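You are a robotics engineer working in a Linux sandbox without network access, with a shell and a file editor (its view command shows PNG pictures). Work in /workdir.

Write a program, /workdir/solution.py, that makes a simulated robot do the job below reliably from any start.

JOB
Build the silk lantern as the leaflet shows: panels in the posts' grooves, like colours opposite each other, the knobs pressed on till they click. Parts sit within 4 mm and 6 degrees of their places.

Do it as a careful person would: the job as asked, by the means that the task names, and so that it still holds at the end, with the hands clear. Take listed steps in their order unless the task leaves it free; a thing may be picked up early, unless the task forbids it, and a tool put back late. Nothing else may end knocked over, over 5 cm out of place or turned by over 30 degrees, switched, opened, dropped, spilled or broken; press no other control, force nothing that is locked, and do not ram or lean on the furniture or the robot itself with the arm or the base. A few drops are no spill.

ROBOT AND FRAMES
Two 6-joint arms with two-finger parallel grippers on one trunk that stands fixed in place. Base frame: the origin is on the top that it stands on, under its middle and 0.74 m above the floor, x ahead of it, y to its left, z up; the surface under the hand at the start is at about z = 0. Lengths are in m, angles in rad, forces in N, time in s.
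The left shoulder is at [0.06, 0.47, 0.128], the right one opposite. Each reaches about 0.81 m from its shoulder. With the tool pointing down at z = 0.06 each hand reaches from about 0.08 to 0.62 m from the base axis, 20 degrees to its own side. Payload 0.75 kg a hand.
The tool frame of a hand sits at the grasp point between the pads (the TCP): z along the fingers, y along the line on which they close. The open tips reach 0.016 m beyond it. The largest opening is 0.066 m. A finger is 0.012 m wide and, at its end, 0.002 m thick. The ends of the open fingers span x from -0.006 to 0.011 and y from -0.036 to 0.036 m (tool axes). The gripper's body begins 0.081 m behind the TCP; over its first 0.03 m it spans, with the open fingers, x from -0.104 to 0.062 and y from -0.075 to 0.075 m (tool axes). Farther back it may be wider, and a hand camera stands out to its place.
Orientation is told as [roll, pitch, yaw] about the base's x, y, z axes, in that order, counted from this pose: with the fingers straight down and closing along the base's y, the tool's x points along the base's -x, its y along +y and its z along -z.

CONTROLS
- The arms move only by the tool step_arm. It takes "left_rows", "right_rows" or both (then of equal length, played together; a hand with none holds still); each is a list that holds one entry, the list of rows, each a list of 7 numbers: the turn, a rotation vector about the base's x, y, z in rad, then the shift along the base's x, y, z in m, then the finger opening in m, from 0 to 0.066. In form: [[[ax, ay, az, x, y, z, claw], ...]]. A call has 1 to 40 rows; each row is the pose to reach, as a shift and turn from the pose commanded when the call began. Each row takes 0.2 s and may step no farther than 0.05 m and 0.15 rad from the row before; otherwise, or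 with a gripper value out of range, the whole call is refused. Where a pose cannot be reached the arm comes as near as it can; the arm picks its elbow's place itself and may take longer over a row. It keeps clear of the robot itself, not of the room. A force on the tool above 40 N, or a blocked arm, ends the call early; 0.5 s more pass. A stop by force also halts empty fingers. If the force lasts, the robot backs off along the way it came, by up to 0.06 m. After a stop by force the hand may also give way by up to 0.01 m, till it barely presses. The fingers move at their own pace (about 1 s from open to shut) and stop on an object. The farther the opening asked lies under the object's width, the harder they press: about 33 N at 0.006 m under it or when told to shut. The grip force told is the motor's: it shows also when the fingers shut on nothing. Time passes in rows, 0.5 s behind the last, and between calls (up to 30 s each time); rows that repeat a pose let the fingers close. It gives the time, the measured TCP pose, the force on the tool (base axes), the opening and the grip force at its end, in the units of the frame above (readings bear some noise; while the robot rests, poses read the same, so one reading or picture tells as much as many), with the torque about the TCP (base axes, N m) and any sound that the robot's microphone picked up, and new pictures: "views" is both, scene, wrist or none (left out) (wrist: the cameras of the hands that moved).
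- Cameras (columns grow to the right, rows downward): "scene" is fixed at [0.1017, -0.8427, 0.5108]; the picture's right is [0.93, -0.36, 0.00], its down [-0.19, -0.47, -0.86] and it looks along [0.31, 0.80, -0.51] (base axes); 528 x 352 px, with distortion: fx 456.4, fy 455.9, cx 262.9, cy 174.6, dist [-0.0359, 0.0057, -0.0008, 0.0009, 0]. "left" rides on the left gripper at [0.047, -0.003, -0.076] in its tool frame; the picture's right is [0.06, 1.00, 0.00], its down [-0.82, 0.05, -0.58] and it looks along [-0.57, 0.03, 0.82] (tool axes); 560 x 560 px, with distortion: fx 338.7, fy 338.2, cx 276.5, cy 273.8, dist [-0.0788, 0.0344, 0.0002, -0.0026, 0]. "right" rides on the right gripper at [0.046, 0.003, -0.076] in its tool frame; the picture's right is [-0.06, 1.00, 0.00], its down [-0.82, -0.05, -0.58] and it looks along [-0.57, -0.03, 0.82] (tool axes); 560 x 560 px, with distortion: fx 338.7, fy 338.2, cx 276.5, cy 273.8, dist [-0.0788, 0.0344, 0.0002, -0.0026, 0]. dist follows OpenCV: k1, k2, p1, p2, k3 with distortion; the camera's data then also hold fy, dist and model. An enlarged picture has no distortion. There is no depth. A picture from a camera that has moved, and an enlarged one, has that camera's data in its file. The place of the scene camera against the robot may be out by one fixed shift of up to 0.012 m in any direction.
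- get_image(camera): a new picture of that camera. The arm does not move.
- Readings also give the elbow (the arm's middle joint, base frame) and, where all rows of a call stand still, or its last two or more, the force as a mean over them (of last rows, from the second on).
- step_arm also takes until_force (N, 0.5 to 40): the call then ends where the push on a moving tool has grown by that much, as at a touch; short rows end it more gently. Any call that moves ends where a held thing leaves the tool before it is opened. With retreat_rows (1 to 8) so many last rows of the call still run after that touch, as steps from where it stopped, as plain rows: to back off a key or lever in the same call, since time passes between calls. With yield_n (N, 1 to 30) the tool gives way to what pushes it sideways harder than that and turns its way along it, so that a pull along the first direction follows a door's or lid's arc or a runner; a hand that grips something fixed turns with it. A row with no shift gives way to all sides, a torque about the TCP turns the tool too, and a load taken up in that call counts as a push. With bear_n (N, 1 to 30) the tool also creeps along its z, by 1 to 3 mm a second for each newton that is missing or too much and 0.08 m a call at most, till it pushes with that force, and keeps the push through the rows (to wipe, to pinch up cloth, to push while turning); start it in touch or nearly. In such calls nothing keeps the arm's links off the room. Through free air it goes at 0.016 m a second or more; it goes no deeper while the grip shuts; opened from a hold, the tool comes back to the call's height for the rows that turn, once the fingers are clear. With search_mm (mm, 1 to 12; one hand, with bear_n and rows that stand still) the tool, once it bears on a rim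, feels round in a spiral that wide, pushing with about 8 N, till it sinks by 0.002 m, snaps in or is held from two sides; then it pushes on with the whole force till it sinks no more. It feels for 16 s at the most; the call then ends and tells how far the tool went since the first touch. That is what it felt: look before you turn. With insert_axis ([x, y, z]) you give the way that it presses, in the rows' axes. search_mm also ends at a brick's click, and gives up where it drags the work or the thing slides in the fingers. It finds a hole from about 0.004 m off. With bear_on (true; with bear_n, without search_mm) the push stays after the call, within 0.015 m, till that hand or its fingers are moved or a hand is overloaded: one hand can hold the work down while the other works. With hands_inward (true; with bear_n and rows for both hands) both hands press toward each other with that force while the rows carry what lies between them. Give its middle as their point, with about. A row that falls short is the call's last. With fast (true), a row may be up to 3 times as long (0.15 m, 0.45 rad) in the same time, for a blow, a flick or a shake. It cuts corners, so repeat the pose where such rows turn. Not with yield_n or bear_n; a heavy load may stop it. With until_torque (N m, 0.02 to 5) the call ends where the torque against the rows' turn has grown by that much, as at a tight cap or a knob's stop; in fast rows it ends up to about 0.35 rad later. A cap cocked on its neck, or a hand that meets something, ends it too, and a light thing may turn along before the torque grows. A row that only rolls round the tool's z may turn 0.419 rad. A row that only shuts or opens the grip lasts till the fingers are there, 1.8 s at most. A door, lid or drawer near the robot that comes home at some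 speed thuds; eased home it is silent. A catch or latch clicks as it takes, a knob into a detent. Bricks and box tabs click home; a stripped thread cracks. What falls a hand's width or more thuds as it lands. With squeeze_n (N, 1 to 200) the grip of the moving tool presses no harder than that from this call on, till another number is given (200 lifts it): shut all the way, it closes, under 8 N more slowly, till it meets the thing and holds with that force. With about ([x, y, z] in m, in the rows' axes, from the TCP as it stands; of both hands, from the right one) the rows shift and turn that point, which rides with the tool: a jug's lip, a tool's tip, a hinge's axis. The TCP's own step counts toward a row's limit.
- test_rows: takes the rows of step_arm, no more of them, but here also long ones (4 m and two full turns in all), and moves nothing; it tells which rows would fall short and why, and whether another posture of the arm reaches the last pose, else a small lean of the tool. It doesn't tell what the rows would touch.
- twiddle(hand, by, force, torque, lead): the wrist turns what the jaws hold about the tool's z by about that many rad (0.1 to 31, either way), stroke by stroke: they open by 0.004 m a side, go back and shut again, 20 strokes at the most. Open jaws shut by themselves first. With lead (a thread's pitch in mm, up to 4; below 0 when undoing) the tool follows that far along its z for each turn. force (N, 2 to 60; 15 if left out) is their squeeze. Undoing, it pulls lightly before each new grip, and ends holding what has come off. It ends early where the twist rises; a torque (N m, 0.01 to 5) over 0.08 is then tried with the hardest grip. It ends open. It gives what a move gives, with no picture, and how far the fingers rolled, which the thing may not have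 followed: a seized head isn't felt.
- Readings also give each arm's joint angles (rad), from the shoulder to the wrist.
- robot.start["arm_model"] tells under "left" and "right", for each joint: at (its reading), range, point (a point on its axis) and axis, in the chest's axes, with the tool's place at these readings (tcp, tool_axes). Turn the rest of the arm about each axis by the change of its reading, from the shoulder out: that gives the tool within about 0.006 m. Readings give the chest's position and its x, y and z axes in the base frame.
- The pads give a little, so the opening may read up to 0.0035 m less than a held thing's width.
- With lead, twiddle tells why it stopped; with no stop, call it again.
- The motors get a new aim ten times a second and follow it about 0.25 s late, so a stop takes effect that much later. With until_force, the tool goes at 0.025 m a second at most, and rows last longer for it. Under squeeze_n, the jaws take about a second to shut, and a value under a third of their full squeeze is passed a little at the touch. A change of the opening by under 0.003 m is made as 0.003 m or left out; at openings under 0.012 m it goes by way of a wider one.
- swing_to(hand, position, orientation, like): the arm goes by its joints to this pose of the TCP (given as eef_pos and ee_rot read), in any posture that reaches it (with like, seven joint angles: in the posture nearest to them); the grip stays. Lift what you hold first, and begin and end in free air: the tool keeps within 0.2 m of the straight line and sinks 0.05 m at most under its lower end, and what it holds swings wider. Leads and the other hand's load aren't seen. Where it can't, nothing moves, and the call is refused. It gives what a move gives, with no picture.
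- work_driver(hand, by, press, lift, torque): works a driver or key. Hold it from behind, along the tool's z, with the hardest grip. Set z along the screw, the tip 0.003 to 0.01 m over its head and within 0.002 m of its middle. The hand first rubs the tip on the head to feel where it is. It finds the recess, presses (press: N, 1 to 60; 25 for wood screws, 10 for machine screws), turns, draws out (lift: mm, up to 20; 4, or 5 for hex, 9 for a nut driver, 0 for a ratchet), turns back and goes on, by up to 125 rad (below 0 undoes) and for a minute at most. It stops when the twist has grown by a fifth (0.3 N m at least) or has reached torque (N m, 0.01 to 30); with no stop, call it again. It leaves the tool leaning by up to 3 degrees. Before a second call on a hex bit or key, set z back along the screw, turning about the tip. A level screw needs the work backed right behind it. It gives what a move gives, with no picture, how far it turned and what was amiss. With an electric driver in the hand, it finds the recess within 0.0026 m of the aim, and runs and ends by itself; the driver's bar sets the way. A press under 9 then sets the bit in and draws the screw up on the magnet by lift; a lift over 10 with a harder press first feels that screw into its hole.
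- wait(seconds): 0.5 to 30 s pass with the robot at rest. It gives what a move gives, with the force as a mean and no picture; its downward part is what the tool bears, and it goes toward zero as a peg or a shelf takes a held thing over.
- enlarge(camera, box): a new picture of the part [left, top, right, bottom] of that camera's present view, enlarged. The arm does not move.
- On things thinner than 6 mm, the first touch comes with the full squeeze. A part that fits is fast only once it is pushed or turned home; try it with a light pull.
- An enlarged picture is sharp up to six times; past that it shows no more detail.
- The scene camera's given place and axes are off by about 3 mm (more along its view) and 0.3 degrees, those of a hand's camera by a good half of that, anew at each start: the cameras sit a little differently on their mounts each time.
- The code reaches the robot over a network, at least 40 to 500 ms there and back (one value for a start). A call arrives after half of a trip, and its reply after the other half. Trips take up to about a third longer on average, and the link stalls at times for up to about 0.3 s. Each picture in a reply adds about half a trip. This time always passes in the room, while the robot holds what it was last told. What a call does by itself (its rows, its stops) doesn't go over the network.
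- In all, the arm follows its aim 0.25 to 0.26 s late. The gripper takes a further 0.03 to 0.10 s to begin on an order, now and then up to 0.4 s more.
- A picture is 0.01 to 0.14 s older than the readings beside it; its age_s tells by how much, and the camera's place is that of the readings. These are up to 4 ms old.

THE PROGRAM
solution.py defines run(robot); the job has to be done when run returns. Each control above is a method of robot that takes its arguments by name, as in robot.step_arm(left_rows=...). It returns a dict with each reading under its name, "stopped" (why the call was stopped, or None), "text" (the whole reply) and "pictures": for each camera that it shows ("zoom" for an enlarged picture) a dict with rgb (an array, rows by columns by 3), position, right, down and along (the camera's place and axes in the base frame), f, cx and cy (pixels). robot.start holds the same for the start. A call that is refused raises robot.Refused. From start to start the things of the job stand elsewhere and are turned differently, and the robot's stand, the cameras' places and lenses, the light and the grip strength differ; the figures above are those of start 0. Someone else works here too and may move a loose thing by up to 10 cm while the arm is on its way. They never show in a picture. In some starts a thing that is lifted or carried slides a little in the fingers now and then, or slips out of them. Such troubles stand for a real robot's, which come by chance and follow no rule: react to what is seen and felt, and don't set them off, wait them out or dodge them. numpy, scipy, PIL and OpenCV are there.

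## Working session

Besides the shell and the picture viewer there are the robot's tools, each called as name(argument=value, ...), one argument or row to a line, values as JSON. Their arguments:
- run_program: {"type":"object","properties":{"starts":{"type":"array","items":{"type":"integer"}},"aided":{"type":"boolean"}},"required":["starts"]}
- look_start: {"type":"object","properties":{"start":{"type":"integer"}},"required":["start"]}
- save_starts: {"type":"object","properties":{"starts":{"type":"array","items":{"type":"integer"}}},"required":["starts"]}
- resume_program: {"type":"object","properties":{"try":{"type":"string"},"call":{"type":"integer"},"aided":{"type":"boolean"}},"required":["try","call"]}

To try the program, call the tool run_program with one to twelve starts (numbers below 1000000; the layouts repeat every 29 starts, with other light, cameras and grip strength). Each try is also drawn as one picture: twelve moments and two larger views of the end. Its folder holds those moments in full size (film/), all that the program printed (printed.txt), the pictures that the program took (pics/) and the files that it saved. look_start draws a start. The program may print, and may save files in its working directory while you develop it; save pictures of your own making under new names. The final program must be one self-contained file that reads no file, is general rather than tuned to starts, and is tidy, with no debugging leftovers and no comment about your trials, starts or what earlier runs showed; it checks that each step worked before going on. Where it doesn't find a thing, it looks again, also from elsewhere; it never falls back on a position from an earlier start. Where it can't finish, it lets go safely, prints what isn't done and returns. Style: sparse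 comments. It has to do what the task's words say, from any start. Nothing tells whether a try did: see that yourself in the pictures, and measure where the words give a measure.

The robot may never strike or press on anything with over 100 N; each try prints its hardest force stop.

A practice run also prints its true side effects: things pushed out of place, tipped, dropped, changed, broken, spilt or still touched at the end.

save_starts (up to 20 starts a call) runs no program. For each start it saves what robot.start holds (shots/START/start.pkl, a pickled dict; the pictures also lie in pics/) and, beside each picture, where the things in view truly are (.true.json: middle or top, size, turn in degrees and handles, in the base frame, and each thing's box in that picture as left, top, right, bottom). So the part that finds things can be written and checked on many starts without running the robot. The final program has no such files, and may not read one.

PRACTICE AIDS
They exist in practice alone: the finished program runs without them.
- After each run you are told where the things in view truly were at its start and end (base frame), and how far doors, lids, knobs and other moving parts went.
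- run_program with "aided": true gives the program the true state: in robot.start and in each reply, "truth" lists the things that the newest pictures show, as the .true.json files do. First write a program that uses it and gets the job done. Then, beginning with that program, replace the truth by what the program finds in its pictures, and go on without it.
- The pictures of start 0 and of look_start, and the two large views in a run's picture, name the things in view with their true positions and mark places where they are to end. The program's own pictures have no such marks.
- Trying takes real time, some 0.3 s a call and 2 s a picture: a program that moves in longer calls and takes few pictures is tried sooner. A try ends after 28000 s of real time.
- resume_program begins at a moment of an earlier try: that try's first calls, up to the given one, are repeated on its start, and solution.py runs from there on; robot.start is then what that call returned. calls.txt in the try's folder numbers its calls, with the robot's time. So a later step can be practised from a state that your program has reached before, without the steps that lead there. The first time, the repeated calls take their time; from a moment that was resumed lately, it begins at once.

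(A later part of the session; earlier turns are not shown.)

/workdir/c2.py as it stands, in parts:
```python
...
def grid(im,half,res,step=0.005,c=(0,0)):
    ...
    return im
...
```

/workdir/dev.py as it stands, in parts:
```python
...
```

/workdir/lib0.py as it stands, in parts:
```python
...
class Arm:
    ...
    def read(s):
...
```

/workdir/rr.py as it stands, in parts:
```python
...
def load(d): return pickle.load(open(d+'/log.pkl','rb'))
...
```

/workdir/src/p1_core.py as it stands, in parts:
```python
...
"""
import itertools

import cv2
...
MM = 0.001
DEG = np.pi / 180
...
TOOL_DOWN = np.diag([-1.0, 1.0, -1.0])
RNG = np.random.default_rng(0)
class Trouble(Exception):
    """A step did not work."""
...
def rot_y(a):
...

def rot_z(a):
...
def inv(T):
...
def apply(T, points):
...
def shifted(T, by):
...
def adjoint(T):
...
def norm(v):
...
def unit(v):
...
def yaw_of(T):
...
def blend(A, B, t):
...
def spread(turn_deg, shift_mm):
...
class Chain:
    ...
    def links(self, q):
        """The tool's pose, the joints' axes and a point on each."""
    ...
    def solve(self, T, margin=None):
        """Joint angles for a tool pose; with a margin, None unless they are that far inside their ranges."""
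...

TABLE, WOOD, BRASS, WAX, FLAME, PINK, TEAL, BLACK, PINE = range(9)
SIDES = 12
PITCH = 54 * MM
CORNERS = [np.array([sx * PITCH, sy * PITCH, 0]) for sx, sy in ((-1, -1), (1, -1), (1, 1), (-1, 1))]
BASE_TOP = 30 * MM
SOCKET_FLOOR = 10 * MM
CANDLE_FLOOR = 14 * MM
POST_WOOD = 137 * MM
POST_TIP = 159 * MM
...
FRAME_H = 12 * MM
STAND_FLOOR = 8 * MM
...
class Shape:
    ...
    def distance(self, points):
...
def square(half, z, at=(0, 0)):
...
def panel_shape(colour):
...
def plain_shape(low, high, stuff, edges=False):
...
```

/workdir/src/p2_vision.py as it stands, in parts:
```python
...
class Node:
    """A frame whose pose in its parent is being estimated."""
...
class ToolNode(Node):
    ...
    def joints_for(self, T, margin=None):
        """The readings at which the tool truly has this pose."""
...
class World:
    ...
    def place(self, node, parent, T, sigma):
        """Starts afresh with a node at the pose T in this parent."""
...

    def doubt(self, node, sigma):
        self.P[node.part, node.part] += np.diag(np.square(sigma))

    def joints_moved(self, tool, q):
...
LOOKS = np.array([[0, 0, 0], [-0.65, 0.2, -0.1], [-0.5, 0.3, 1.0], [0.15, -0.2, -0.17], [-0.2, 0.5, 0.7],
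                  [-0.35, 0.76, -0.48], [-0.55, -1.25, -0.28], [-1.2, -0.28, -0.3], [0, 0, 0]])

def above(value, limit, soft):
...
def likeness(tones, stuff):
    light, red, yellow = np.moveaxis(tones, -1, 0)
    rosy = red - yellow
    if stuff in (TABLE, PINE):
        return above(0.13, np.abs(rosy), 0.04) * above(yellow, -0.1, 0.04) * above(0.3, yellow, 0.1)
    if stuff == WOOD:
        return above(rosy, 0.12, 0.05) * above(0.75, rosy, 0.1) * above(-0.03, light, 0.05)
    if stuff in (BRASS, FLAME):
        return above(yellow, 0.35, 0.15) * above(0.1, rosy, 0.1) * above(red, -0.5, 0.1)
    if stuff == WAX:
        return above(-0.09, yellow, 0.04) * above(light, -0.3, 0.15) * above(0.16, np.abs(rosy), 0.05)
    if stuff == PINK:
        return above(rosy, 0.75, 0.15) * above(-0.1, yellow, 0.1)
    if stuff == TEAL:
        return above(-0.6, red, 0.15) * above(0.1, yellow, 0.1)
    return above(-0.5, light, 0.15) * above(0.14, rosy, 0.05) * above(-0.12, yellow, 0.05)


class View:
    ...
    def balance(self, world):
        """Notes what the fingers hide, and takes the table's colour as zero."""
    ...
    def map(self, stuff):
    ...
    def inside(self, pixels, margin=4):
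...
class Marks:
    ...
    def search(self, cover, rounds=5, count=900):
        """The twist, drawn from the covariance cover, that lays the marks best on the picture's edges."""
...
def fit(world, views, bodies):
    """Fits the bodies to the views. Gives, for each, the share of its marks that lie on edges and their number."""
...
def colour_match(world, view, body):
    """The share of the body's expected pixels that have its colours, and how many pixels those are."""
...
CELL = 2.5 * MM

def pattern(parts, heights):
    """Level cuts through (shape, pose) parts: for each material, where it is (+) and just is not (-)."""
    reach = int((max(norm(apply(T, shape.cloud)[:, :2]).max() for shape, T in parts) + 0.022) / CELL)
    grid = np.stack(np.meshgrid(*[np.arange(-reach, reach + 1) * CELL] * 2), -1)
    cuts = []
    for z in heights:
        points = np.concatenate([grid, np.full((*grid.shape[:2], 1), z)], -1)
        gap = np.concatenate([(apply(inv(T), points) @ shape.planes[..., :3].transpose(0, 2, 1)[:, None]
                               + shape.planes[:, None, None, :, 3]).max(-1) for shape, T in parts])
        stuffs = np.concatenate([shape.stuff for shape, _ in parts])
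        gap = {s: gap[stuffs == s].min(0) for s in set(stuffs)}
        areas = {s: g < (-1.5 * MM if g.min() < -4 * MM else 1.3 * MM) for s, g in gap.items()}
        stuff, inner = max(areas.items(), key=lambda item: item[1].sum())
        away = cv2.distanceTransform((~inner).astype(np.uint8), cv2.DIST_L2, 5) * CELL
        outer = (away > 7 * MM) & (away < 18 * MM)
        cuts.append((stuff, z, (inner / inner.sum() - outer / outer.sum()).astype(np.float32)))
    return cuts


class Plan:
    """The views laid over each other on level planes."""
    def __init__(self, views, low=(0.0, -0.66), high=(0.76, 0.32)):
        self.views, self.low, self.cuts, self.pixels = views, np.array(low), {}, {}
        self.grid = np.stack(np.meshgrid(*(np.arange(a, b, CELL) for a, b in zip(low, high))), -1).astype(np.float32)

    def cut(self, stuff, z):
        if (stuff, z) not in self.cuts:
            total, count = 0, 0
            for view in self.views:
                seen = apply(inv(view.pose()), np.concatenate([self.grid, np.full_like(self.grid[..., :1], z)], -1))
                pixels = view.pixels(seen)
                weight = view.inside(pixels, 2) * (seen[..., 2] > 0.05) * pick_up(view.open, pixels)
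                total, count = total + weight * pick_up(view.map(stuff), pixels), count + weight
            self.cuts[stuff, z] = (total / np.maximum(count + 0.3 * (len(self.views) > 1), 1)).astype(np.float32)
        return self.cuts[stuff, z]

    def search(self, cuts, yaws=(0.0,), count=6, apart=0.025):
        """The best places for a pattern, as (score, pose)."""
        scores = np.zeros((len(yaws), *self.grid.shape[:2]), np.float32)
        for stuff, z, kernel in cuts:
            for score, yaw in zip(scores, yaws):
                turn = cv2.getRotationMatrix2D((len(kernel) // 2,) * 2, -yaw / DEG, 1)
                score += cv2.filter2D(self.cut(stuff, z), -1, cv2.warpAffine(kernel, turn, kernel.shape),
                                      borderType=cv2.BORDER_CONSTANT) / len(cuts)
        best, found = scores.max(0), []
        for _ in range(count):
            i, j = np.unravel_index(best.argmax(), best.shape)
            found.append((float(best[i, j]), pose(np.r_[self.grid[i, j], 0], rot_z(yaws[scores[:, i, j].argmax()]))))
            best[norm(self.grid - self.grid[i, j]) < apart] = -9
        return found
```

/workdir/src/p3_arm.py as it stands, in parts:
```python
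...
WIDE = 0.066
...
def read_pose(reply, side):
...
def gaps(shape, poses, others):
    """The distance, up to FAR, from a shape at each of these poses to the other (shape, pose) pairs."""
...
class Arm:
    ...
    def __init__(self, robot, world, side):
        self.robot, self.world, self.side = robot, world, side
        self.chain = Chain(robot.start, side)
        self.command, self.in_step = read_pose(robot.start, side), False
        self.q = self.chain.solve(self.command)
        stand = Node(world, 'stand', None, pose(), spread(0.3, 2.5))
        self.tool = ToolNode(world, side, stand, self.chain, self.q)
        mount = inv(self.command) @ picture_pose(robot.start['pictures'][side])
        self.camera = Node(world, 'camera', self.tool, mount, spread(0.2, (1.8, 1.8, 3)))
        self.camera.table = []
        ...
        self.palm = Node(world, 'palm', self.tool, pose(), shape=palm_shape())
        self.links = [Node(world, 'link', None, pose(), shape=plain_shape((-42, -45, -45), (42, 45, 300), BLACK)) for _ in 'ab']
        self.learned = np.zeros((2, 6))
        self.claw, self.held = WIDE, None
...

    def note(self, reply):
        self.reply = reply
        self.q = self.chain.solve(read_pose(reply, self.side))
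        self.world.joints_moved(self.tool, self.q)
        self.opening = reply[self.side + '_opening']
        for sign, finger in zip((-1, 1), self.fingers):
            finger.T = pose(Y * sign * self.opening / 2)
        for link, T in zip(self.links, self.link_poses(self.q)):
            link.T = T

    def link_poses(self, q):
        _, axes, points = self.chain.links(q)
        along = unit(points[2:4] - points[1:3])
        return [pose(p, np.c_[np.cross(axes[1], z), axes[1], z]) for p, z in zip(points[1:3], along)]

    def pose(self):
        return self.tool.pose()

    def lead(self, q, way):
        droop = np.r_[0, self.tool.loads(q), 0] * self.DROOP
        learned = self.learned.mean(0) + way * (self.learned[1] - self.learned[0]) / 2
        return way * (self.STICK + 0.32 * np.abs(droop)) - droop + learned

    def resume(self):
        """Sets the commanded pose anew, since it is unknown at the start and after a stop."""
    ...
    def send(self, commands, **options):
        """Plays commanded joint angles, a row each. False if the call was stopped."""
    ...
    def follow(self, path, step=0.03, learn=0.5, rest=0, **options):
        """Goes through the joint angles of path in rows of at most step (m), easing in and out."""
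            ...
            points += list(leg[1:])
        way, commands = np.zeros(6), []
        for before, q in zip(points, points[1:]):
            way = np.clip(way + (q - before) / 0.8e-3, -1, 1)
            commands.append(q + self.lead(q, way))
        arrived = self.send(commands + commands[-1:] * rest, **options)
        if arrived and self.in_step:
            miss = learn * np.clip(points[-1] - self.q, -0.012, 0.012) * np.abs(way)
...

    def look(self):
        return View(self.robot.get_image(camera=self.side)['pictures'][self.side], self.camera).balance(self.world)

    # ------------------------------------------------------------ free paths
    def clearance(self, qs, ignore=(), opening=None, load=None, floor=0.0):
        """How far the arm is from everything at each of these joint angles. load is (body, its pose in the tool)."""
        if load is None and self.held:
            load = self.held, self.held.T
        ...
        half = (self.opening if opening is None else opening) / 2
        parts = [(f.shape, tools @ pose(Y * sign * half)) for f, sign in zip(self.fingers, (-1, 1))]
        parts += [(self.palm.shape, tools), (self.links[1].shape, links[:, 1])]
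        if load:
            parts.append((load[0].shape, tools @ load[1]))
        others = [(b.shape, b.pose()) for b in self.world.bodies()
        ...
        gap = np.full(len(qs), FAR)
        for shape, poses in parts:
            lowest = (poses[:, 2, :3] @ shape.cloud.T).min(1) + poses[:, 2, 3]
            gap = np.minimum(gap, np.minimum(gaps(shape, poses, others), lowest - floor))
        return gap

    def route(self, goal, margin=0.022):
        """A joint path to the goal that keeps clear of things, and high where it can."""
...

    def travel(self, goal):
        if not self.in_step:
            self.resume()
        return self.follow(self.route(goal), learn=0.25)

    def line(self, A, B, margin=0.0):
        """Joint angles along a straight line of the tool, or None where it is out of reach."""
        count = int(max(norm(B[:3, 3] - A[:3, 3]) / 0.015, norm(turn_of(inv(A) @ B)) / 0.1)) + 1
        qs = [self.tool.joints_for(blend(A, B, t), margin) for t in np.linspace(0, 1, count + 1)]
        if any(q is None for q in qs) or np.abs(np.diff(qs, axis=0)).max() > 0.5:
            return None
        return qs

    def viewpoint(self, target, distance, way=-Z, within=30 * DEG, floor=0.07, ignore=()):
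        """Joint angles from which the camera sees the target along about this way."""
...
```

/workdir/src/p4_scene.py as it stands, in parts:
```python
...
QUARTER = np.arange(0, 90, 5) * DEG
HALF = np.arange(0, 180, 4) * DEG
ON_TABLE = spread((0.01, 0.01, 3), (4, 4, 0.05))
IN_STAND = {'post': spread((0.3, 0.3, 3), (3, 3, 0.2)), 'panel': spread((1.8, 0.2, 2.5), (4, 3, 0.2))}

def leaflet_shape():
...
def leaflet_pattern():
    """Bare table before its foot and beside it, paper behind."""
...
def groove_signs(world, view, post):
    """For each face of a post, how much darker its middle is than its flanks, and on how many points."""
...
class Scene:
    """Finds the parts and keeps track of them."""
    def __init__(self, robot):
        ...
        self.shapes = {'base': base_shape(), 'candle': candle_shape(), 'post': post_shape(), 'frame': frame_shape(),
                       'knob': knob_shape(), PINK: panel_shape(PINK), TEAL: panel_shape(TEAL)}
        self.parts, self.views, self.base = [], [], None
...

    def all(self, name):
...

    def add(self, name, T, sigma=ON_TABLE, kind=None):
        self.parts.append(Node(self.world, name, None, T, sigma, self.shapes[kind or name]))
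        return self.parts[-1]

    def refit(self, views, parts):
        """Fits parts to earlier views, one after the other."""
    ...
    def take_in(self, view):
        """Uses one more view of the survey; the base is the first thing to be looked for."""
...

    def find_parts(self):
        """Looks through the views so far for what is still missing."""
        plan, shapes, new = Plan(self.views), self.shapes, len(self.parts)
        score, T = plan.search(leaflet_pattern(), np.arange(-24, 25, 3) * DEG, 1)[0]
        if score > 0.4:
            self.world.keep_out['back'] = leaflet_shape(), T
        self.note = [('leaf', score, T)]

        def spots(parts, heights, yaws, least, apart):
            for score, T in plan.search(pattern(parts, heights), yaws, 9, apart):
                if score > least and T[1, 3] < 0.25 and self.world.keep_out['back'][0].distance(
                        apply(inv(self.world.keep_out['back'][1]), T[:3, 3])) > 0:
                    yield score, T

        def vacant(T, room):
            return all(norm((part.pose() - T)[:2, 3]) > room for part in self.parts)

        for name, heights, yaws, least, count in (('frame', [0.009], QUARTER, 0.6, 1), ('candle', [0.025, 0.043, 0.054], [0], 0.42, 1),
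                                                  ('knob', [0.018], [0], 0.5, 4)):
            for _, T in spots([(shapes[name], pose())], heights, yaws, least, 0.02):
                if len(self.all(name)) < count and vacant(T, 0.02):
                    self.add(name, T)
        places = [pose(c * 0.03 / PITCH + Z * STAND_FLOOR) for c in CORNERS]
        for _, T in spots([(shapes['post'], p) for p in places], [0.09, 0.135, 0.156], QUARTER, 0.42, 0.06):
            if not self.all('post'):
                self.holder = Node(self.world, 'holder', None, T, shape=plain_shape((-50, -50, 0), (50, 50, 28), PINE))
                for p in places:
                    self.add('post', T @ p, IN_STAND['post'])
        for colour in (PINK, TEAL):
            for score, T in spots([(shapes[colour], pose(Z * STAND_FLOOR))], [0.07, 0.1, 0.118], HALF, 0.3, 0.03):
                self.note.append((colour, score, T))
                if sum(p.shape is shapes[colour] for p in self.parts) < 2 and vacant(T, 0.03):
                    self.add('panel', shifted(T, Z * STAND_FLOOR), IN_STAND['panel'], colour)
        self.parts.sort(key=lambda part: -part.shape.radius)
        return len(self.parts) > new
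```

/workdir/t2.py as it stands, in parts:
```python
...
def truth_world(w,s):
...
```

View /workdir/v/a.png

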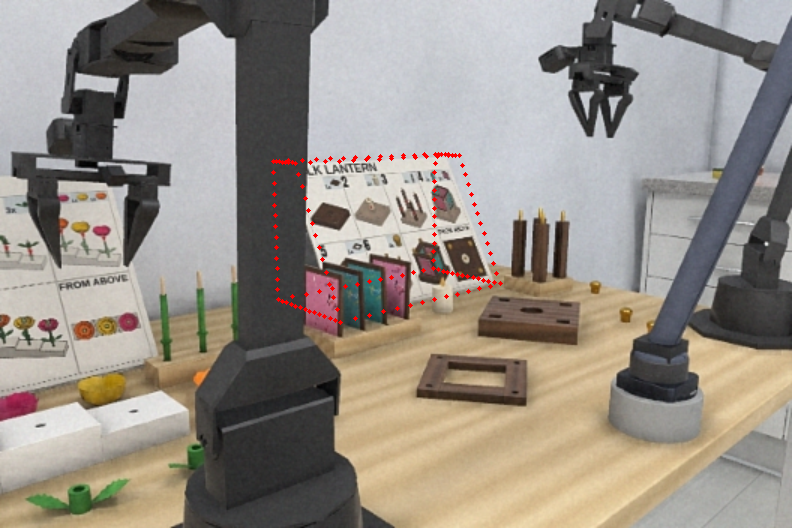

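```bash
cd /workdir && python - <<'E'
s=open('src/p1_core.py').read()
s=s.replace("TABLE, WOOD, BRASS, WAX, FLAME, PINK, TEAL, BLACK, PINE = range(9)","TABLE, WOOD, BRASS, WAX, FLAME, PINK, TEAL, BLACK, PINE, SILK = range(10)")
s=s.replace("import itertools\n","import contextlib\nimport itertools\n")
open('src/p1_core.py','w').write(s)

s=open('src/p2_vision.py').read()
s=s.replace("[-1.2, -0.28, -0.3], [0, 0, 0]])","[-1.2, -0.28, -0.3], [0, 0, 0], [-0.4, 0, -0.4]])")
s=s.replace("    if stuff == PINK:\n","    if stuff == SILK:\n        return np.maximum(likeness(tones, PINK), likeness(tones, TEAL))\n    if stuff == PINK:\n")
s=s.replace('''    def doubt(self, node, sigma):
        self.P[node.part, node.part] += np.diag(np.square(sigma))
''','''    def doubt(self, node, sigma, about=None):
        """Widens a node's uncertainty; about is the frame of sigma, as a pose in the node."""
        A = np.eye(6) if about is None else adjoint(about)
        self.P[node.part, node.part] += A @ np.diag(np.square(sigma)) @ A.T
''')
s=s.replace('''        self.grid = np.stack(np.meshgrid(*(np.arange(a, b, CELL) for a, b in zip(low, high))), -1).astype(np.float32)
''','''        self.grid = np.stack(np.meshgrid(*(np.arange(a, b, CELL) for a, b in zip(low, high))), -1).astype(np.float32)
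        self.barred = self.grid[..., 1] > 0.25

    def level(self, z):
        return np.concatenate([self.grid, np.full_like(self.grid[..., :1], z)], -1)

    def bar(self, shape, T):
        self.barred |= shape.distance(apply(inv(T), self.level(5 * MM))) < 0
''')
s=s.replace("np.concatenate([self.grid, np.full_like(self.grid[..., :1], z)], -1))\n                pixels","self.level(z))\n                pixels")
s=s.replace("self.views, self.low, self.cuts, self.pixels = views, np.array(low), {}, {}","self.views, self.cuts = views, {}")
s=s.replace("best, found = scores.max(0), []","best, found = np.where(self.barred, -9, scores.max(0)), []")
s=s.replace('''def pattern(parts, heights):
    """Level cuts through (shape, pose) parts: for each material, where it is (+) and just is not (-)."""''','''def pattern(parts, heights, only=None):
    """Level cuts through (shape, pose) parts: where the chief material is (+) and just is not (-)."""''')
s=s.replace("for s in set(stuffs)}\n        areas","for s in set(stuffs) if only in (None, s)}\n        areas")
open('src/p2_vision.py','w').write(s)

s=open('src/p3_arm.py').read()
s=s.replace("self.learned = np.zeros((2, 6))","self.learned, self.way = np.zeros((2, 6)), np.zeros(6)")
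s=s.replace("        way, commands = np.zeros(6), []\n","        way, commands = self.way, []\n")
s=s.replace("        arrived = self.send(commands + commands[-1:] * rest, **options)\n","        self.way = way\n        arrived = self.send(commands + commands[-1:] * rest, **options)\n")
s=s.replace('''        self.q = self.chain.solve(read_pose(reply, self.side))
        self.world.joints_moved(self.tool, self.q)
        self.opening = reply[self.side + '_opening']
        for sign, finger in zip((-1, 1), self.fingers):
            finger.T = pose(Y * sign * self.opening / 2)
        for link, T in zip(self.links, self.link_poses(self.q)):
            link.T = T
''','''        q = self.chain.solve(read_pose(reply, self.side))
        self.world.joints_moved(self.tool, q)
        self.stand_at(q, reply[self.side + '_opening'])

    def stand_at(self, q, opening):
        self.q = self.tool.q = q
        self.opening = opening
        for sign, finger in zip((-1, 1), self.fingers):
            finger.T = pose(Y * sign * opening / 2)
        for link, T in zip(self.links, self.link_poses(q)):
            link.T = T

    @contextlib.contextmanager
    def imagine(self, q, opening):
        before = self.q, self.opening
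        self.stand_at(q, opening)
        try:
            yield
        finally:
            self.stand_at(*before)
''')
s=s.replace('''    def look(self):
        return View(self.robot.get_image(camera=self.side)['pictures'][self.side], self.camera).balance(self.world)
''','''    def grip(self, claw, squeeze=200):
        self.claw = claw
        self.note(self.robot.step_arm(**{self.side + '_rows': [[[0, 0, 0, 0, 0, 0, claw]] * 2]}, squeeze_n=squeeze))

    def straight(self, T, step=0.012, **options):
        """Moves the tool along a straight line, as far as it reaches."""
        A = self.pose()
        for share in (1, 0.8, 0.6, 0.4, 0.2):
            path = self.line(A, blend(A, T, share), -0.03)
            if path is not None:
                return self.follow(path[1:], step, **options) and share == 1
        return False

    def rise(self, height, step=0.012):
        return self.straight(shifted(self.pose(), Z * height), step, learn=0)

    def settle(self, T, points, within, tries=8):
        """Comes down on the pose T until these points of the tool are near their places, seen from above.

        Each joint arrives the way that it will go on, which is the only way to beat its friction.
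        """
        q = self.tool.joints_for(T)
        down = q - self.tool.joints_for(shifted(T, Z * 4 * MM))
        back = q - np.sign(down) * np.maximum(np.abs(down), 0.005)
        for count in range(tries):
            self.follow([back, back, q], step=0.0015, learn=0.7 if count < 2 else 0.45)
            miss = apply(self.pose(), points) - apply(T, points)
            if norm(miss[:, :2]).max() < within * (1 + 0.08 * count):
                break
        return norm(miss[:, :2]).max()

    def look(self):
        self.view = View(self.robot.get_image(camera=self.side)['pictures'][self.side], self.camera).balance(self.world)
        return self.view

    def zoom(self, points, least=110):
        """An enlarged picture round these points, or None if they are out of view."""
        seen = apply(inv(self.camera.pose()), points)
        pixels = self.view.pixels(seen)
        pixels = pixels[self.view.inside(pixels, 0) & (seen[:, 2] > 0)]
        if not len(pixels):
            return None
        size = np.clip(np.ptp(pixels, axis=0).max() + 30, least, self.view.size.min())
        corner = np.clip((pixels.min(0) + pixels.max(0) - size) / 2, 0, self.view.size - size)
        box = [int(v) for v in (*corner, *(corner + size))]
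        view = View(self.robot.enlarge(camera=self.side, box=box)['pictures']['zoom'], self.camera)
        return view.balance(self.world)
''')
s=s.replace('''        parts = [(f.shape, tools @ pose(Y * sign * half)) for f, sign in zip(self.fingers, (-1, 1))]
        parts += [(self.palm.shape, tools), (self.links[1].shape, links[:, 1])]
        if load:
            parts.append((load[0].shape, tools @ load[1]))''','''        parts = [(f.shape, tools @ pose(Y * sign * half), 0) for f, sign in zip(self.fingers, (-1, 1))]
        parts += [(self.palm.shape, tools, 6 * MM), (self.links[1].shape, links[:, 1], 10 * MM)]
        if load:
            parts.append((load[0].shape, tools @ load[1], 0))''')
s=s.replace("for shape, poses in parts:","for shape, poses, extra in parts:").replace("np.minimum(gaps(shape, poses, others), lowest - floor))","np.minimum(gaps(shape, poses, others), lowest - floor) - extra)")
s=s.replace("        if load is None and self.held:","        if load is None and self.held and self.held not in ignore:")
s=s.replace('''    def travel(self, goal):
        if not self.in_step:
            self.resume()
        return self.follow(self.route(goal), learn=0.25)
''','''    def travel(self, goal):
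        if not self.in_step:
            self.resume()
        return self.follow(self.route(goal), learn=0.25)

    def strain(self, T):
        """How awkward a pose is for the arm; infinite where it is out of reach."""
        true = self.chain.solve(inv(self.tool.parent.pose()) @ T)
        q = true - self.tool.T[:6]
        room = np.minimum(q - self.chain.low, self.chain.high - q)
        if room.min() < 0.035:
            return np.inf
        return np.exp(-room / (0.1, 0.1, 0.15, 0.1, 0.08, 0.15)).sum() + 0.1 * q[3] ** 2 + 0.02 * q[5] ** 2
''')
open('src/p3_arm.py','w').write(s)

s=open('src/p4_scene.py').read()
a=s.index("    def find_parts(self):")
s=s[:a]+'''    def find_parts(self):
        """Looks through the views so far for what is still missing."""
        plan, shapes, keep_out = Plan(self.views), self.shapes, self.world.keep_out
        score, T = plan.search(leaflet_pattern(), np.arange(-24, 25, 3) * DEG, 1)[0]
        if score > 0.5:
            keep_out['back'] = leaflet_shape(), T
            plan.bar(*keep_out['back'])
        for name, heights, yaws, least in (('frame', [0.009], QUARTER, 0.6), ('candle', [0.025, 0.043, 0.054], [0], 0.42),
                                           ('knob', [0.018], [0], 0.5)):
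            for score, T in plan.search(pattern([(shapes[name], pose())], heights), yaws, 6, 0.02):
                if score > least and len(self.all(name)) < COUNTS[name] and self.vacant(T, 0.02):
                    self.add(name, T)
        if not self.all('post'):
            self.find_posts(plan)
        if not self.all('panel'):
            self.find_panels(plan)
        self.parts.sort(key=lambda part: -part.shape.radius)
        self.refit(self.views, self.parts)

    def vacant(self, T, room):
        return all(norm((part.pose() - T)[:2, 3]) > room for part in self.parts)

    def find_posts(self, plan):
        places = [pose(c * 0.03 / PITCH + Z * STAND_FLOOR) for c in CORNERS]
        score, T = plan.search(pattern([(self.shapes['post'], p) for p in places], [0.09, 0.135, 0.156]), QUARTER, 1)[0]
        if score > 0.42:
            holder = Node(self.world, 'holder', None, T, ON_TABLE, plain_shape((-50, -50, 0), (50, 50, 28), PINE))
            for p in places:
                self.add('post', p, IN_STAND['post'], parent=holder)

    def find_panels(self, plan):
        parts = [(self.shapes[SILK], pose(Z * STAND_FLOOR))]
        cuts = pattern(parts, [0.07, 0.1, 0.118], WOOD) + pattern(parts, [0.1], SILK)
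        first = plan.search(cuts, HALF, 1)[0][1]
        row = [(score, T) for score, T in plan.search(cuts, yaw_of(first) + np.arange(-2, 3, 2) * DEG, 12, 0.028)
               if score > 0.25 and abs((inv(first) @ T)[0, 3]) < 0.015 and norm((T - first)[:2, 3]) < 0.16][:4]
        offsets = np.sort([(inv(first) @ T)[:3, 3] for _, T in row], axis=0)
        if len(row) < 4 or np.abs(np.diff(offsets[:, 1]) - 0.046).max() > 0.014:
            return
        T = first @ pose((np.median(offsets[:, 0]), offsets[:, 1].mean(), 0))
        rack = Node(self.world, 'rack', None, T, ON_TABLE, plain_shape((-58, -90, 0), (58, 90, 28), PINE))
        panels = [self.add('panel', pose((0, y, STAND_FLOOR)), IN_STAND['panel'], SILK, rack)
                  for y in offsets[:, 1] - offsets[:, 1].mean()]
        self.refit(self.views, panels)
        for panel, colour in zip(sorted(panels, key=self.pinkness), (TEAL, TEAL, PINK, PINK)):
            panel.shape = self.shapes[colour]

    def pinkness(self, panel):
        sums = {}
        for colour in (PINK, TEAL):
            panel.shape = self.shapes[colour]
            sums[colour] = np.array([colour_match(self.world, view, panel) for view in self.views])
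        return np.average(sums[PINK][:, 0] - sums[TEAL][:, 0], weights=sums[PINK][:, 1] + 1)

    def read_grooves(self, posts, views):
        """Turns each post's model so that its grooves lie as seen. False if one stays in doubt."""
        sure = True
        for post in posts:
            dark, count = sum(groove_signs(self.world, view, post) for view in views).T
            votes = (dark - 0.1 * count) / (count + 15)
            fits = np.array([np.roll([1, 1, -1, -1], k) @ votes for k in range(4)])
            post.T = post.T @ pose(R=rot_z(fits.argmax() * np.pi / 2))
            sure &= np.diff(np.sort(fits))[-1] > 0.15
        return sure

    def peek(self, arm, target, distance, way=-Z, within=45 * DEG, ignore=()):
        """Takes the camera to where it sees the target, and gives its view; None if there is no such place."""
        q = arm.viewpoint(np.array(target), distance, way, within, ignore=ignore)
        if q is None:
            return None
        arm.travel(q)
        return arm.look()

    def park(self, arm):
        arm.travel(arm.chain.solve(pose(arm.chain.shoulder + (0.24, 0, 0.17), TOOL_DOWN)))

    def survey(self):
        right, left = self.right, self.left
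        for arm in (left, right):
            arm.resume()
            arm.rise(max(0.005, 0.26 - arm.pose()[2, 3]))
        self.park(left)
        for jitter in (0, 0.05, 0.08):
            for arm, targets in ((right, ((0.3, -0.22), (0.2, -0.2), (0.24, -0.45), (0.42, -0.48), (0.58, -0.44), (0.5, -0.22),
                                          (0.42, -0.02), (0.22, 0.0))), (left, ((0.27, -0.02), (0.33, -0.12), (0.3, 0.12), (0.45, 0.08)))):
                for number, target in enumerate(targets):
                    view = self.peek(arm, np.r_[target + RNG.normal(size=2) * jitter, 0.03], 0.4)
                    if view:
                        if number < 2 and not jitter:
                            fit(self.world, [view], arm.fingers)
                        self.take_in(view)
                self.park(arm)
                self.find_parts(panels=arm is left)
            missing = [name for name, count in COUNTS.items() if len(self.all(name)) < count]
            if not missing:
                break
        else:
            raise Trouble('not found: ' + ', '.join(missing))
        del self.world.keep_out['unseen']
        posts, views = self.all('post'), []
        middle = posts[0].parent.pose()
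        ways = [middle[:3, :3] @ unit(c) for c in CORNERS]
        for way in sorted(ways, key=lambda way: way @ (right.chain.shoulder - middle[:3, 3])):
            view = self.peek(right, middle[:3, 3] + Z * 0.1, 0.24, unit(way * 0.6 - Z), 20 * DEG, posts)
            if view:
                fit(self.world, [view], [self.base] + posts)
                views.append(view)
                if self.read_grooves(posts, views + self.views) and len(views) > 1:
                    break
'''
s=s.replace("def find_parts(self):","def find_parts(self, panels):").replace("        if not self.all('panel'):\n","        if panels and not self.all('panel'):\n")
s=s.replace('''    def add(self, name, T, sigma=ON_TABLE, kind=None):
        self.parts.append(Node(self.world, name, None, T, sigma, self.shapes[kind or name]))''','''    def add(self, name, T, sigma=ON_TABLE, kind=None, parent=None):
        self.parts.append(Node(self.world, name, parent, T, sigma, self.shapes[kind or name]))''')
s=s.replace("PINK: panel_shape(PINK), TEAL: panel_shape(TEAL)}","**{colour: panel_shape(colour) for colour in (PINK, TEAL, SILK)}}")
s=s.replace("IN_STAND = {'post': spread((0.3, 0.3, 3), (3, 3, 0.2)), 'panel': spread((1.8, 0.2, 2.5), (4, 3, 0.2))}","IN_STAND = {'post': spread((0.3, 0.3, 1), (0.6, 0.6, 0.2)), 'panel': spread((1.8, 0.2, 0.3), (0.7, 2.5, 0.2))}\nCOUNTS = {'base': 1, 'candle': 1, 'post': 4, 'panel': 4, 'frame': 1, 'knob': 4}")
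open('src/p4_scene.py','w').write(s)
E
cat > src/p5_grasps.py <<'E'


# ---------------------------------------------------------------- grips and seats

class Kind:
    """How one kind of part is held and seated. Lengths are given in mm."""

    def __init__(self, width, open_by, squeeze, lift, entry, within, feet, turns):
        self.width, self.open, self.squeeze, self.lift = width * MM, min(WIDE, (width + open_by) * MM), squeeze, lift * MM
        self.entry, self.within, self.feet, self.turns = entry, within * MM, np.array(feet) * MM, turns


POST_TOP = SOCKET_FLOOR + POST_WOOD
PIN_TOP = SOCKET_FLOOR + POST_TIP
KINDS = {
    'candle': Kind(38, 24, 20, 35, BASE_TOP, 0.5, [(0, 0, 0)], 24),
    'post': Kind(20, 16, 30, 36, BASE_TOP, 0.45, square(10, 0), 1),
    'panel': Kind(5, 22, 30, 40, POST_TOP, 0.4, [(-48, 0, 0), (48, 0, 0)], 2),
    'frame': Kind(28, 24, 200, 35, PIN_TOP, 0.7, square(54, 0), 4),
    'knob': Kind(22, 20, 30, 30, PIN_TOP, 0.6, [(0, 0, 0)], 24),
}


def grasp(point, yaw, lean, overlap):
    """The tool's pose in a part, with the fingertips overlap beyond the point. Lengths in mm.

    At yaw 0 the camera is on the part's -x side; a lean above 0 tips the hand away from that side.
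    """
    R = rot_z(yaw) @ rot_y(lean * DEG) @ TOOL_DOWN
    return pose((rot_z(yaw) @ point - R @ (2.5, 0, 16 - overlap)) * MM, R)


def grasps(name):
    """The ways to hold a part for seating it, each with a cost."""
    turns = {'post': 4}.get(name, KINDS[name].turns)
    for k, lean in itertools.product(range(turns), (0, -8, 8, -15, 15, -23, 23, -32, 32, -42, 42, -52, 52)):
        yaw, cost = 2 * np.pi * k / turns, (lean / 20) ** 2
        if name == 'candle':
            yield grasp((0, 0, 34), yaw, lean, 9), 0.5 * cost
        elif name == 'post':
            yield grasp((0, 0, 123), yaw, lean, 12), cost
        elif name == 'knob':
            yield grasp((0, 0, 18), yaw, lean, 7), 0.5 * cost
        elif name == 'panel':
            for x, extra in ((-27, 0), (-12, 0.6), (5, 1.5)):
                yield grasp((x, 0, 109.5), yaw, lean, 11), cost + extra
        else:
            for side, (x, extra) in itertools.product((-54, 54), ((-22, 0), (-5, 0.5))):
                yield grasp((x, side, 7), yaw, lean, 4.5), cost + extra


def side_grasps():
    """The ways to hold a panel by a side bar, which leave its top to the other hand."""
    for yaw, lean, z in itertools.product((0, np.pi), (55, 65, 75, 85, -55, -65, -75, -85), (55, 70, 85)):
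        yield grasp((43.5 * np.sign(lean), 0, z), yaw, lean, 14), 0.1 * abs(z - 70) / 15


class Seat:
    """A place in the lantern. It follows the posts that it hangs on."""

    def __init__(self, base, name, T, posts=()):
        self.base, self.name, self.T, self.posts = base, name, T, posts
        self.part = self.opposite = None

    def supports(self):
        return [seat.part for seat in self.posts]

    def pose(self):
        T = self.base.pose() @ self.T
        if not self.posts:
            return T
        height = KINDS[self.name].entry - SOCKET_FLOOR
        tops = apply(inv(T), [apply(seat.part.pose(), Z * height) for seat in self.posts])[:, :2]
        meant = apply(inv(self.T), [seat.T[:3, 3] for seat in self.posts])[:, :2]
        twist = np.sum(meant[:, 0] * tops[:, 1] - meant[:, 1] * tops[:, 0]) / (np.sum(meant ** 2) + 1e-6)
        return T @ pose(np.r_[tops.mean(0), 0], rot_z(twist))

    def depth(self):
        return KINDS[self.name].entry - self.T[2, 3]


def lantern_seats(base):
    turns = [rot_z(k * np.pi / 2) for k in range(4)]
    posts = [Seat(base, 'post', pose(c + Z * SOCKET_FLOOR, R)) for c, R in zip(CORNERS, turns)]
    panels = [Seat(base, 'panel', pose(R @ (0, -PITCH, BASE_TOP), R), (posts[k], posts[k - 3])) for k, R in enumerate(turns)]
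    for k, seat in enumerate(panels):
        seat.opposite = panels[k - 2]
    knobs = [Seat(base, 'knob', pose(c + Z * (POST_TOP + FRAME_H)), (post,)) for c, post in zip(CORNERS, posts)]
    return [Seat(base, 'candle', pose(Z * CANDLE_FLOOR)), *posts, *panels, Seat(base, 'frame', pose(Z * POST_TOP), posts), *knobs]


class Reach:
    """Judges upright strokes of a hand, remembering what it has worked out."""

    def __init__(self, arm):
        self.arm, self.strains, self.frees = arm, {}, {}

    def strain(self, T, height):
        key = (T.round(3) + 0.0).tobytes(), height
        if key not in self.strains:
            low = self.arm.strain(T)
            self.strains[key] = max(low, self.arm.strain(shifted(T, Z * height))) if low < np.inf else low
        return self.strains[key]

    def free(self, T, height, opening, part, need=3 * MM):
        key = (T.round(3) + 0.0).tobytes(), height
        if key not in self.frees:
            qs = self.arm.line(T, shifted(T, Z * height))
            self.frees[key] = qs is not None and self.arm.clearance(qs, [part], opening, floor=-3 * MM).min() > need
        return self.frees[key]


def placings(reach, G, seats):
    """For a grasp: (strain, seat, turn of the part in it, the tool's pose there), for each way that is in reach."""
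    for seat, T in seats:
        turns = KINDS[seat.name].turns
        for k in range(turns):
            turn = pose(R=rot_z(2 * np.pi * k / turns))
            tool = T @ turn @ G
            strain = reach.strain(tool, seat.depth() + HOVER)
            if strain < np.inf:
                yield strain, seat, turn, tool


HOVER = 0.018


def best_plan(arm, part, seats, T=None, limit=np.inf):
    """The cheapest (cost, grasp, seat, turn) that takes a part from T to one of the seats; without T, from anywhere."""
    kind, reach, options = KINDS[part.name], Reach(arm), []
    seats = [(seat, seat.pose()) for seat in seats]
    for G, cost in grasps(part.name):
        if T is not None:
            cost += reach.strain(T @ G, kind.lift)
        if cost < limit:
            options += [(cost + strain, G, *rest) for strain, *rest in placings(reach, G, seats)]
    for cost, G, seat, turn, tool in sorted(options, key=lambda option: option[0]):
        if cost < limit and (T is None or reach.free(T @ G, kind.lift, kind.open, part)) \
                and reach.free(tool, seat.depth() + HOVER, kind.width + 10 * MM, part, 1.5 * MM):
            return cost, G, seat, turn
    return None
E
cat > a3.py <<'E'
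exec(open('t2.py').read())
for s in map(int,sys.argv[1:]):
    class R: start=start_of(s)
    S=Scene(R); w=S.world; B=truth_world(w,s); del w.keep_out['unseen']; w.keep_out['back']=leaflet_shape(),pose((.57,-.19,0)); t0=time.time()
    S.left.stand_at(S.left.chain.solve(pose((.3,.47,.3),TOOL_DOWN)),.06)
    for n,b in B.items(): b.name=n.rstrip('0123456789')
    base=[b for b in B.values() if b.name=='base'][0]; seats=lantern_seats(base); out=[]
    def lean(G): return round(np.degrees(np.arcsin(G[2,0]))) 
    for name in KINDS:
        todo=[b for b in B.values() if b.name==name]; out.append(name)
        for p in sorted(todo,key=lambda p:norm(p.T[:3,3]-S.right.chain.shoulder)):
            free=[x for x in seats if x.name==name and not x.part]; r=best_plan(S.right,p,free,p.pose(),3 if name=='panel' else np.inf); tag=''
            if r is None: r=best_plan(S.right,p,free); tag='H'
            if r is None: out.append('XX'); r=(0,None,free[0],pose())
            else: out.append('%s%d'%(tag,lean(r[1])))
            r[2].part=p; p.T=r[2].pose()@r[3]
    print(s,'%.2f'%norm((base.T[:3,3]-S.right.chain.shoulder)[:2]),*out,'%.0fs'%(time.time()-t0))
E
(OMP_NUM_THREADS=1 python a3.py $(seq 0 14) >v/o1 2>&1 & OMP_NUM_THREADS=1 python a3.py $(seq 15 28) >v/o2 2>&1; wait); cat v/o1 v/o2
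```

```text
0 0.41 candle 0 post 0 0 0 0 panel 0 -8 -15 -32 frame 0 knob 0 0 8 H0 7s
1 0.36 candle 0 post 0 0 0 0 panel -23 H0 H0 H0 frame 0 knob 0 15 0 0 3s
2 0.36 candle 0 post 0 0 0 0 panel 0 -8 -32 H0 frame 0 knob -8 0 8 0 3s
3 0.48 candle 15 post 0 0 0 -8 panel -32 H0 H-8 H-23 frame 0 knob 0 0 -8 15 2s
4 0.37 candle 8 post 0 0 0 0 panel -32 H0 H0 H0 frame 0 knob 0 0 0 23 4s
5 0.45 candle 0 post 0 0 0 0 panel -32 H0 H-8 H-8 frame 0 knob 0 0 0 H-8 5s
6 0.40 candle 0 post 0 0 0 0 panel -8 -15 -23 -32 frame 0 knob 0 15 0 0 3s
7 0.26 candle -8 post 0 0 0 0 panel -8 -23 H0 H0 frame 0 knob 8 0 0 0 2s
8 0.24 candle -15 post 0 0 0 0 panel 0 0 -15 H0 frame 0 knob 0 0 0 0 3s
9 0.36 candle 0 post 0 0 0 0 panel -15 -23 -32 H0 frame 0 knob 42 0 0 0 4s
10 0.35 candle 0 post 0 0 0 0 panel -8 H0 H0 H0 frame 0 knob 0 0 8 0 2s
11 0.28 candle 0 post 0 0 0 0 panel 0 -8 -23 H0 frame 0 knob 0 0 0 0 2s
12 0.36 candle 0 post 0 0 0 0 panel H0 H0 H0 H0 frame 0 knob 23 0 0 0 3s
13 0.37 candle 0 post 0 0 0 0 panel -23 H0 H0 H0 frame 0 knob 0 0 0 2s
14 0.36 candle 0 post 0 0 0 0 panel -23 H0 H0 H0 frame 0 knob 15 0 0 8 3s
15 0.35 candle 0 post 0 0 0 0 panel -15 -32 H0 H0 frame 0 knob 0 15 0 0 3s
16 0.29 candle 0 post 0 0 0 0 panel -23 H0 H0 H0 frame 0 knob 0 0 0 0 2s
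17 0.46 candle 0 post 0 0 0 -8 panel -23 H0 H-8 H-8 frame 0 knob 0 0 0 23 4s
18 0.30 candle 0 post 0 0 0 0 panel H0 H0 H0 H0 frame 0 knob 0 0 0 0 2s
19 0.36 candle 0 post 0 0 0 0 panel -8 -23 H0 H0 frame 0 knob 0 0 0 2s
20 0.36 candle 0 post 0 0 0 0 panel -15 H0 H0 H0 frame 0 knob 0 0 0 8 2s
21 0.29 candle 0 post 0 0 0 0 panel H0 H0 H0 H0 frame 0 knob 8 23 0 0 4s
22 0.30 candle 0 post 0 0 0 0 panel -23 -32 H0 H0 frame 0 knob 0 8 0 0 2s
23 0.44 candle 0 post 0 0 0 0 panel H0 H0 H0 H15 frame 0 knob 0 0 0 -8 2s
24 0.42 candle 0 post 0 0 0 0 panel -23 H0 H0 H0 frame 0 knob 15 0 0 23 5s
25 0.28 candle 15 post 0 0 0 0 panel H0 H0 H0 H0 frame 0 knob 0 0 0 -8 2s
26 0.38 candle 0 post 0 0 0 0 panel 0 -23 H0 H0 frame 0 knob 0 8 0 2s
27 0.35 candle 0 post 0 0 0 0 panel -32 H0 H0 H0 frame 0 knob 23 15 0 32 4s
28 0.43 candle 0 post 0 0 0 0 panel H0 H0 H0 H0 frame 0 knob 8 0 0 15 3s
```

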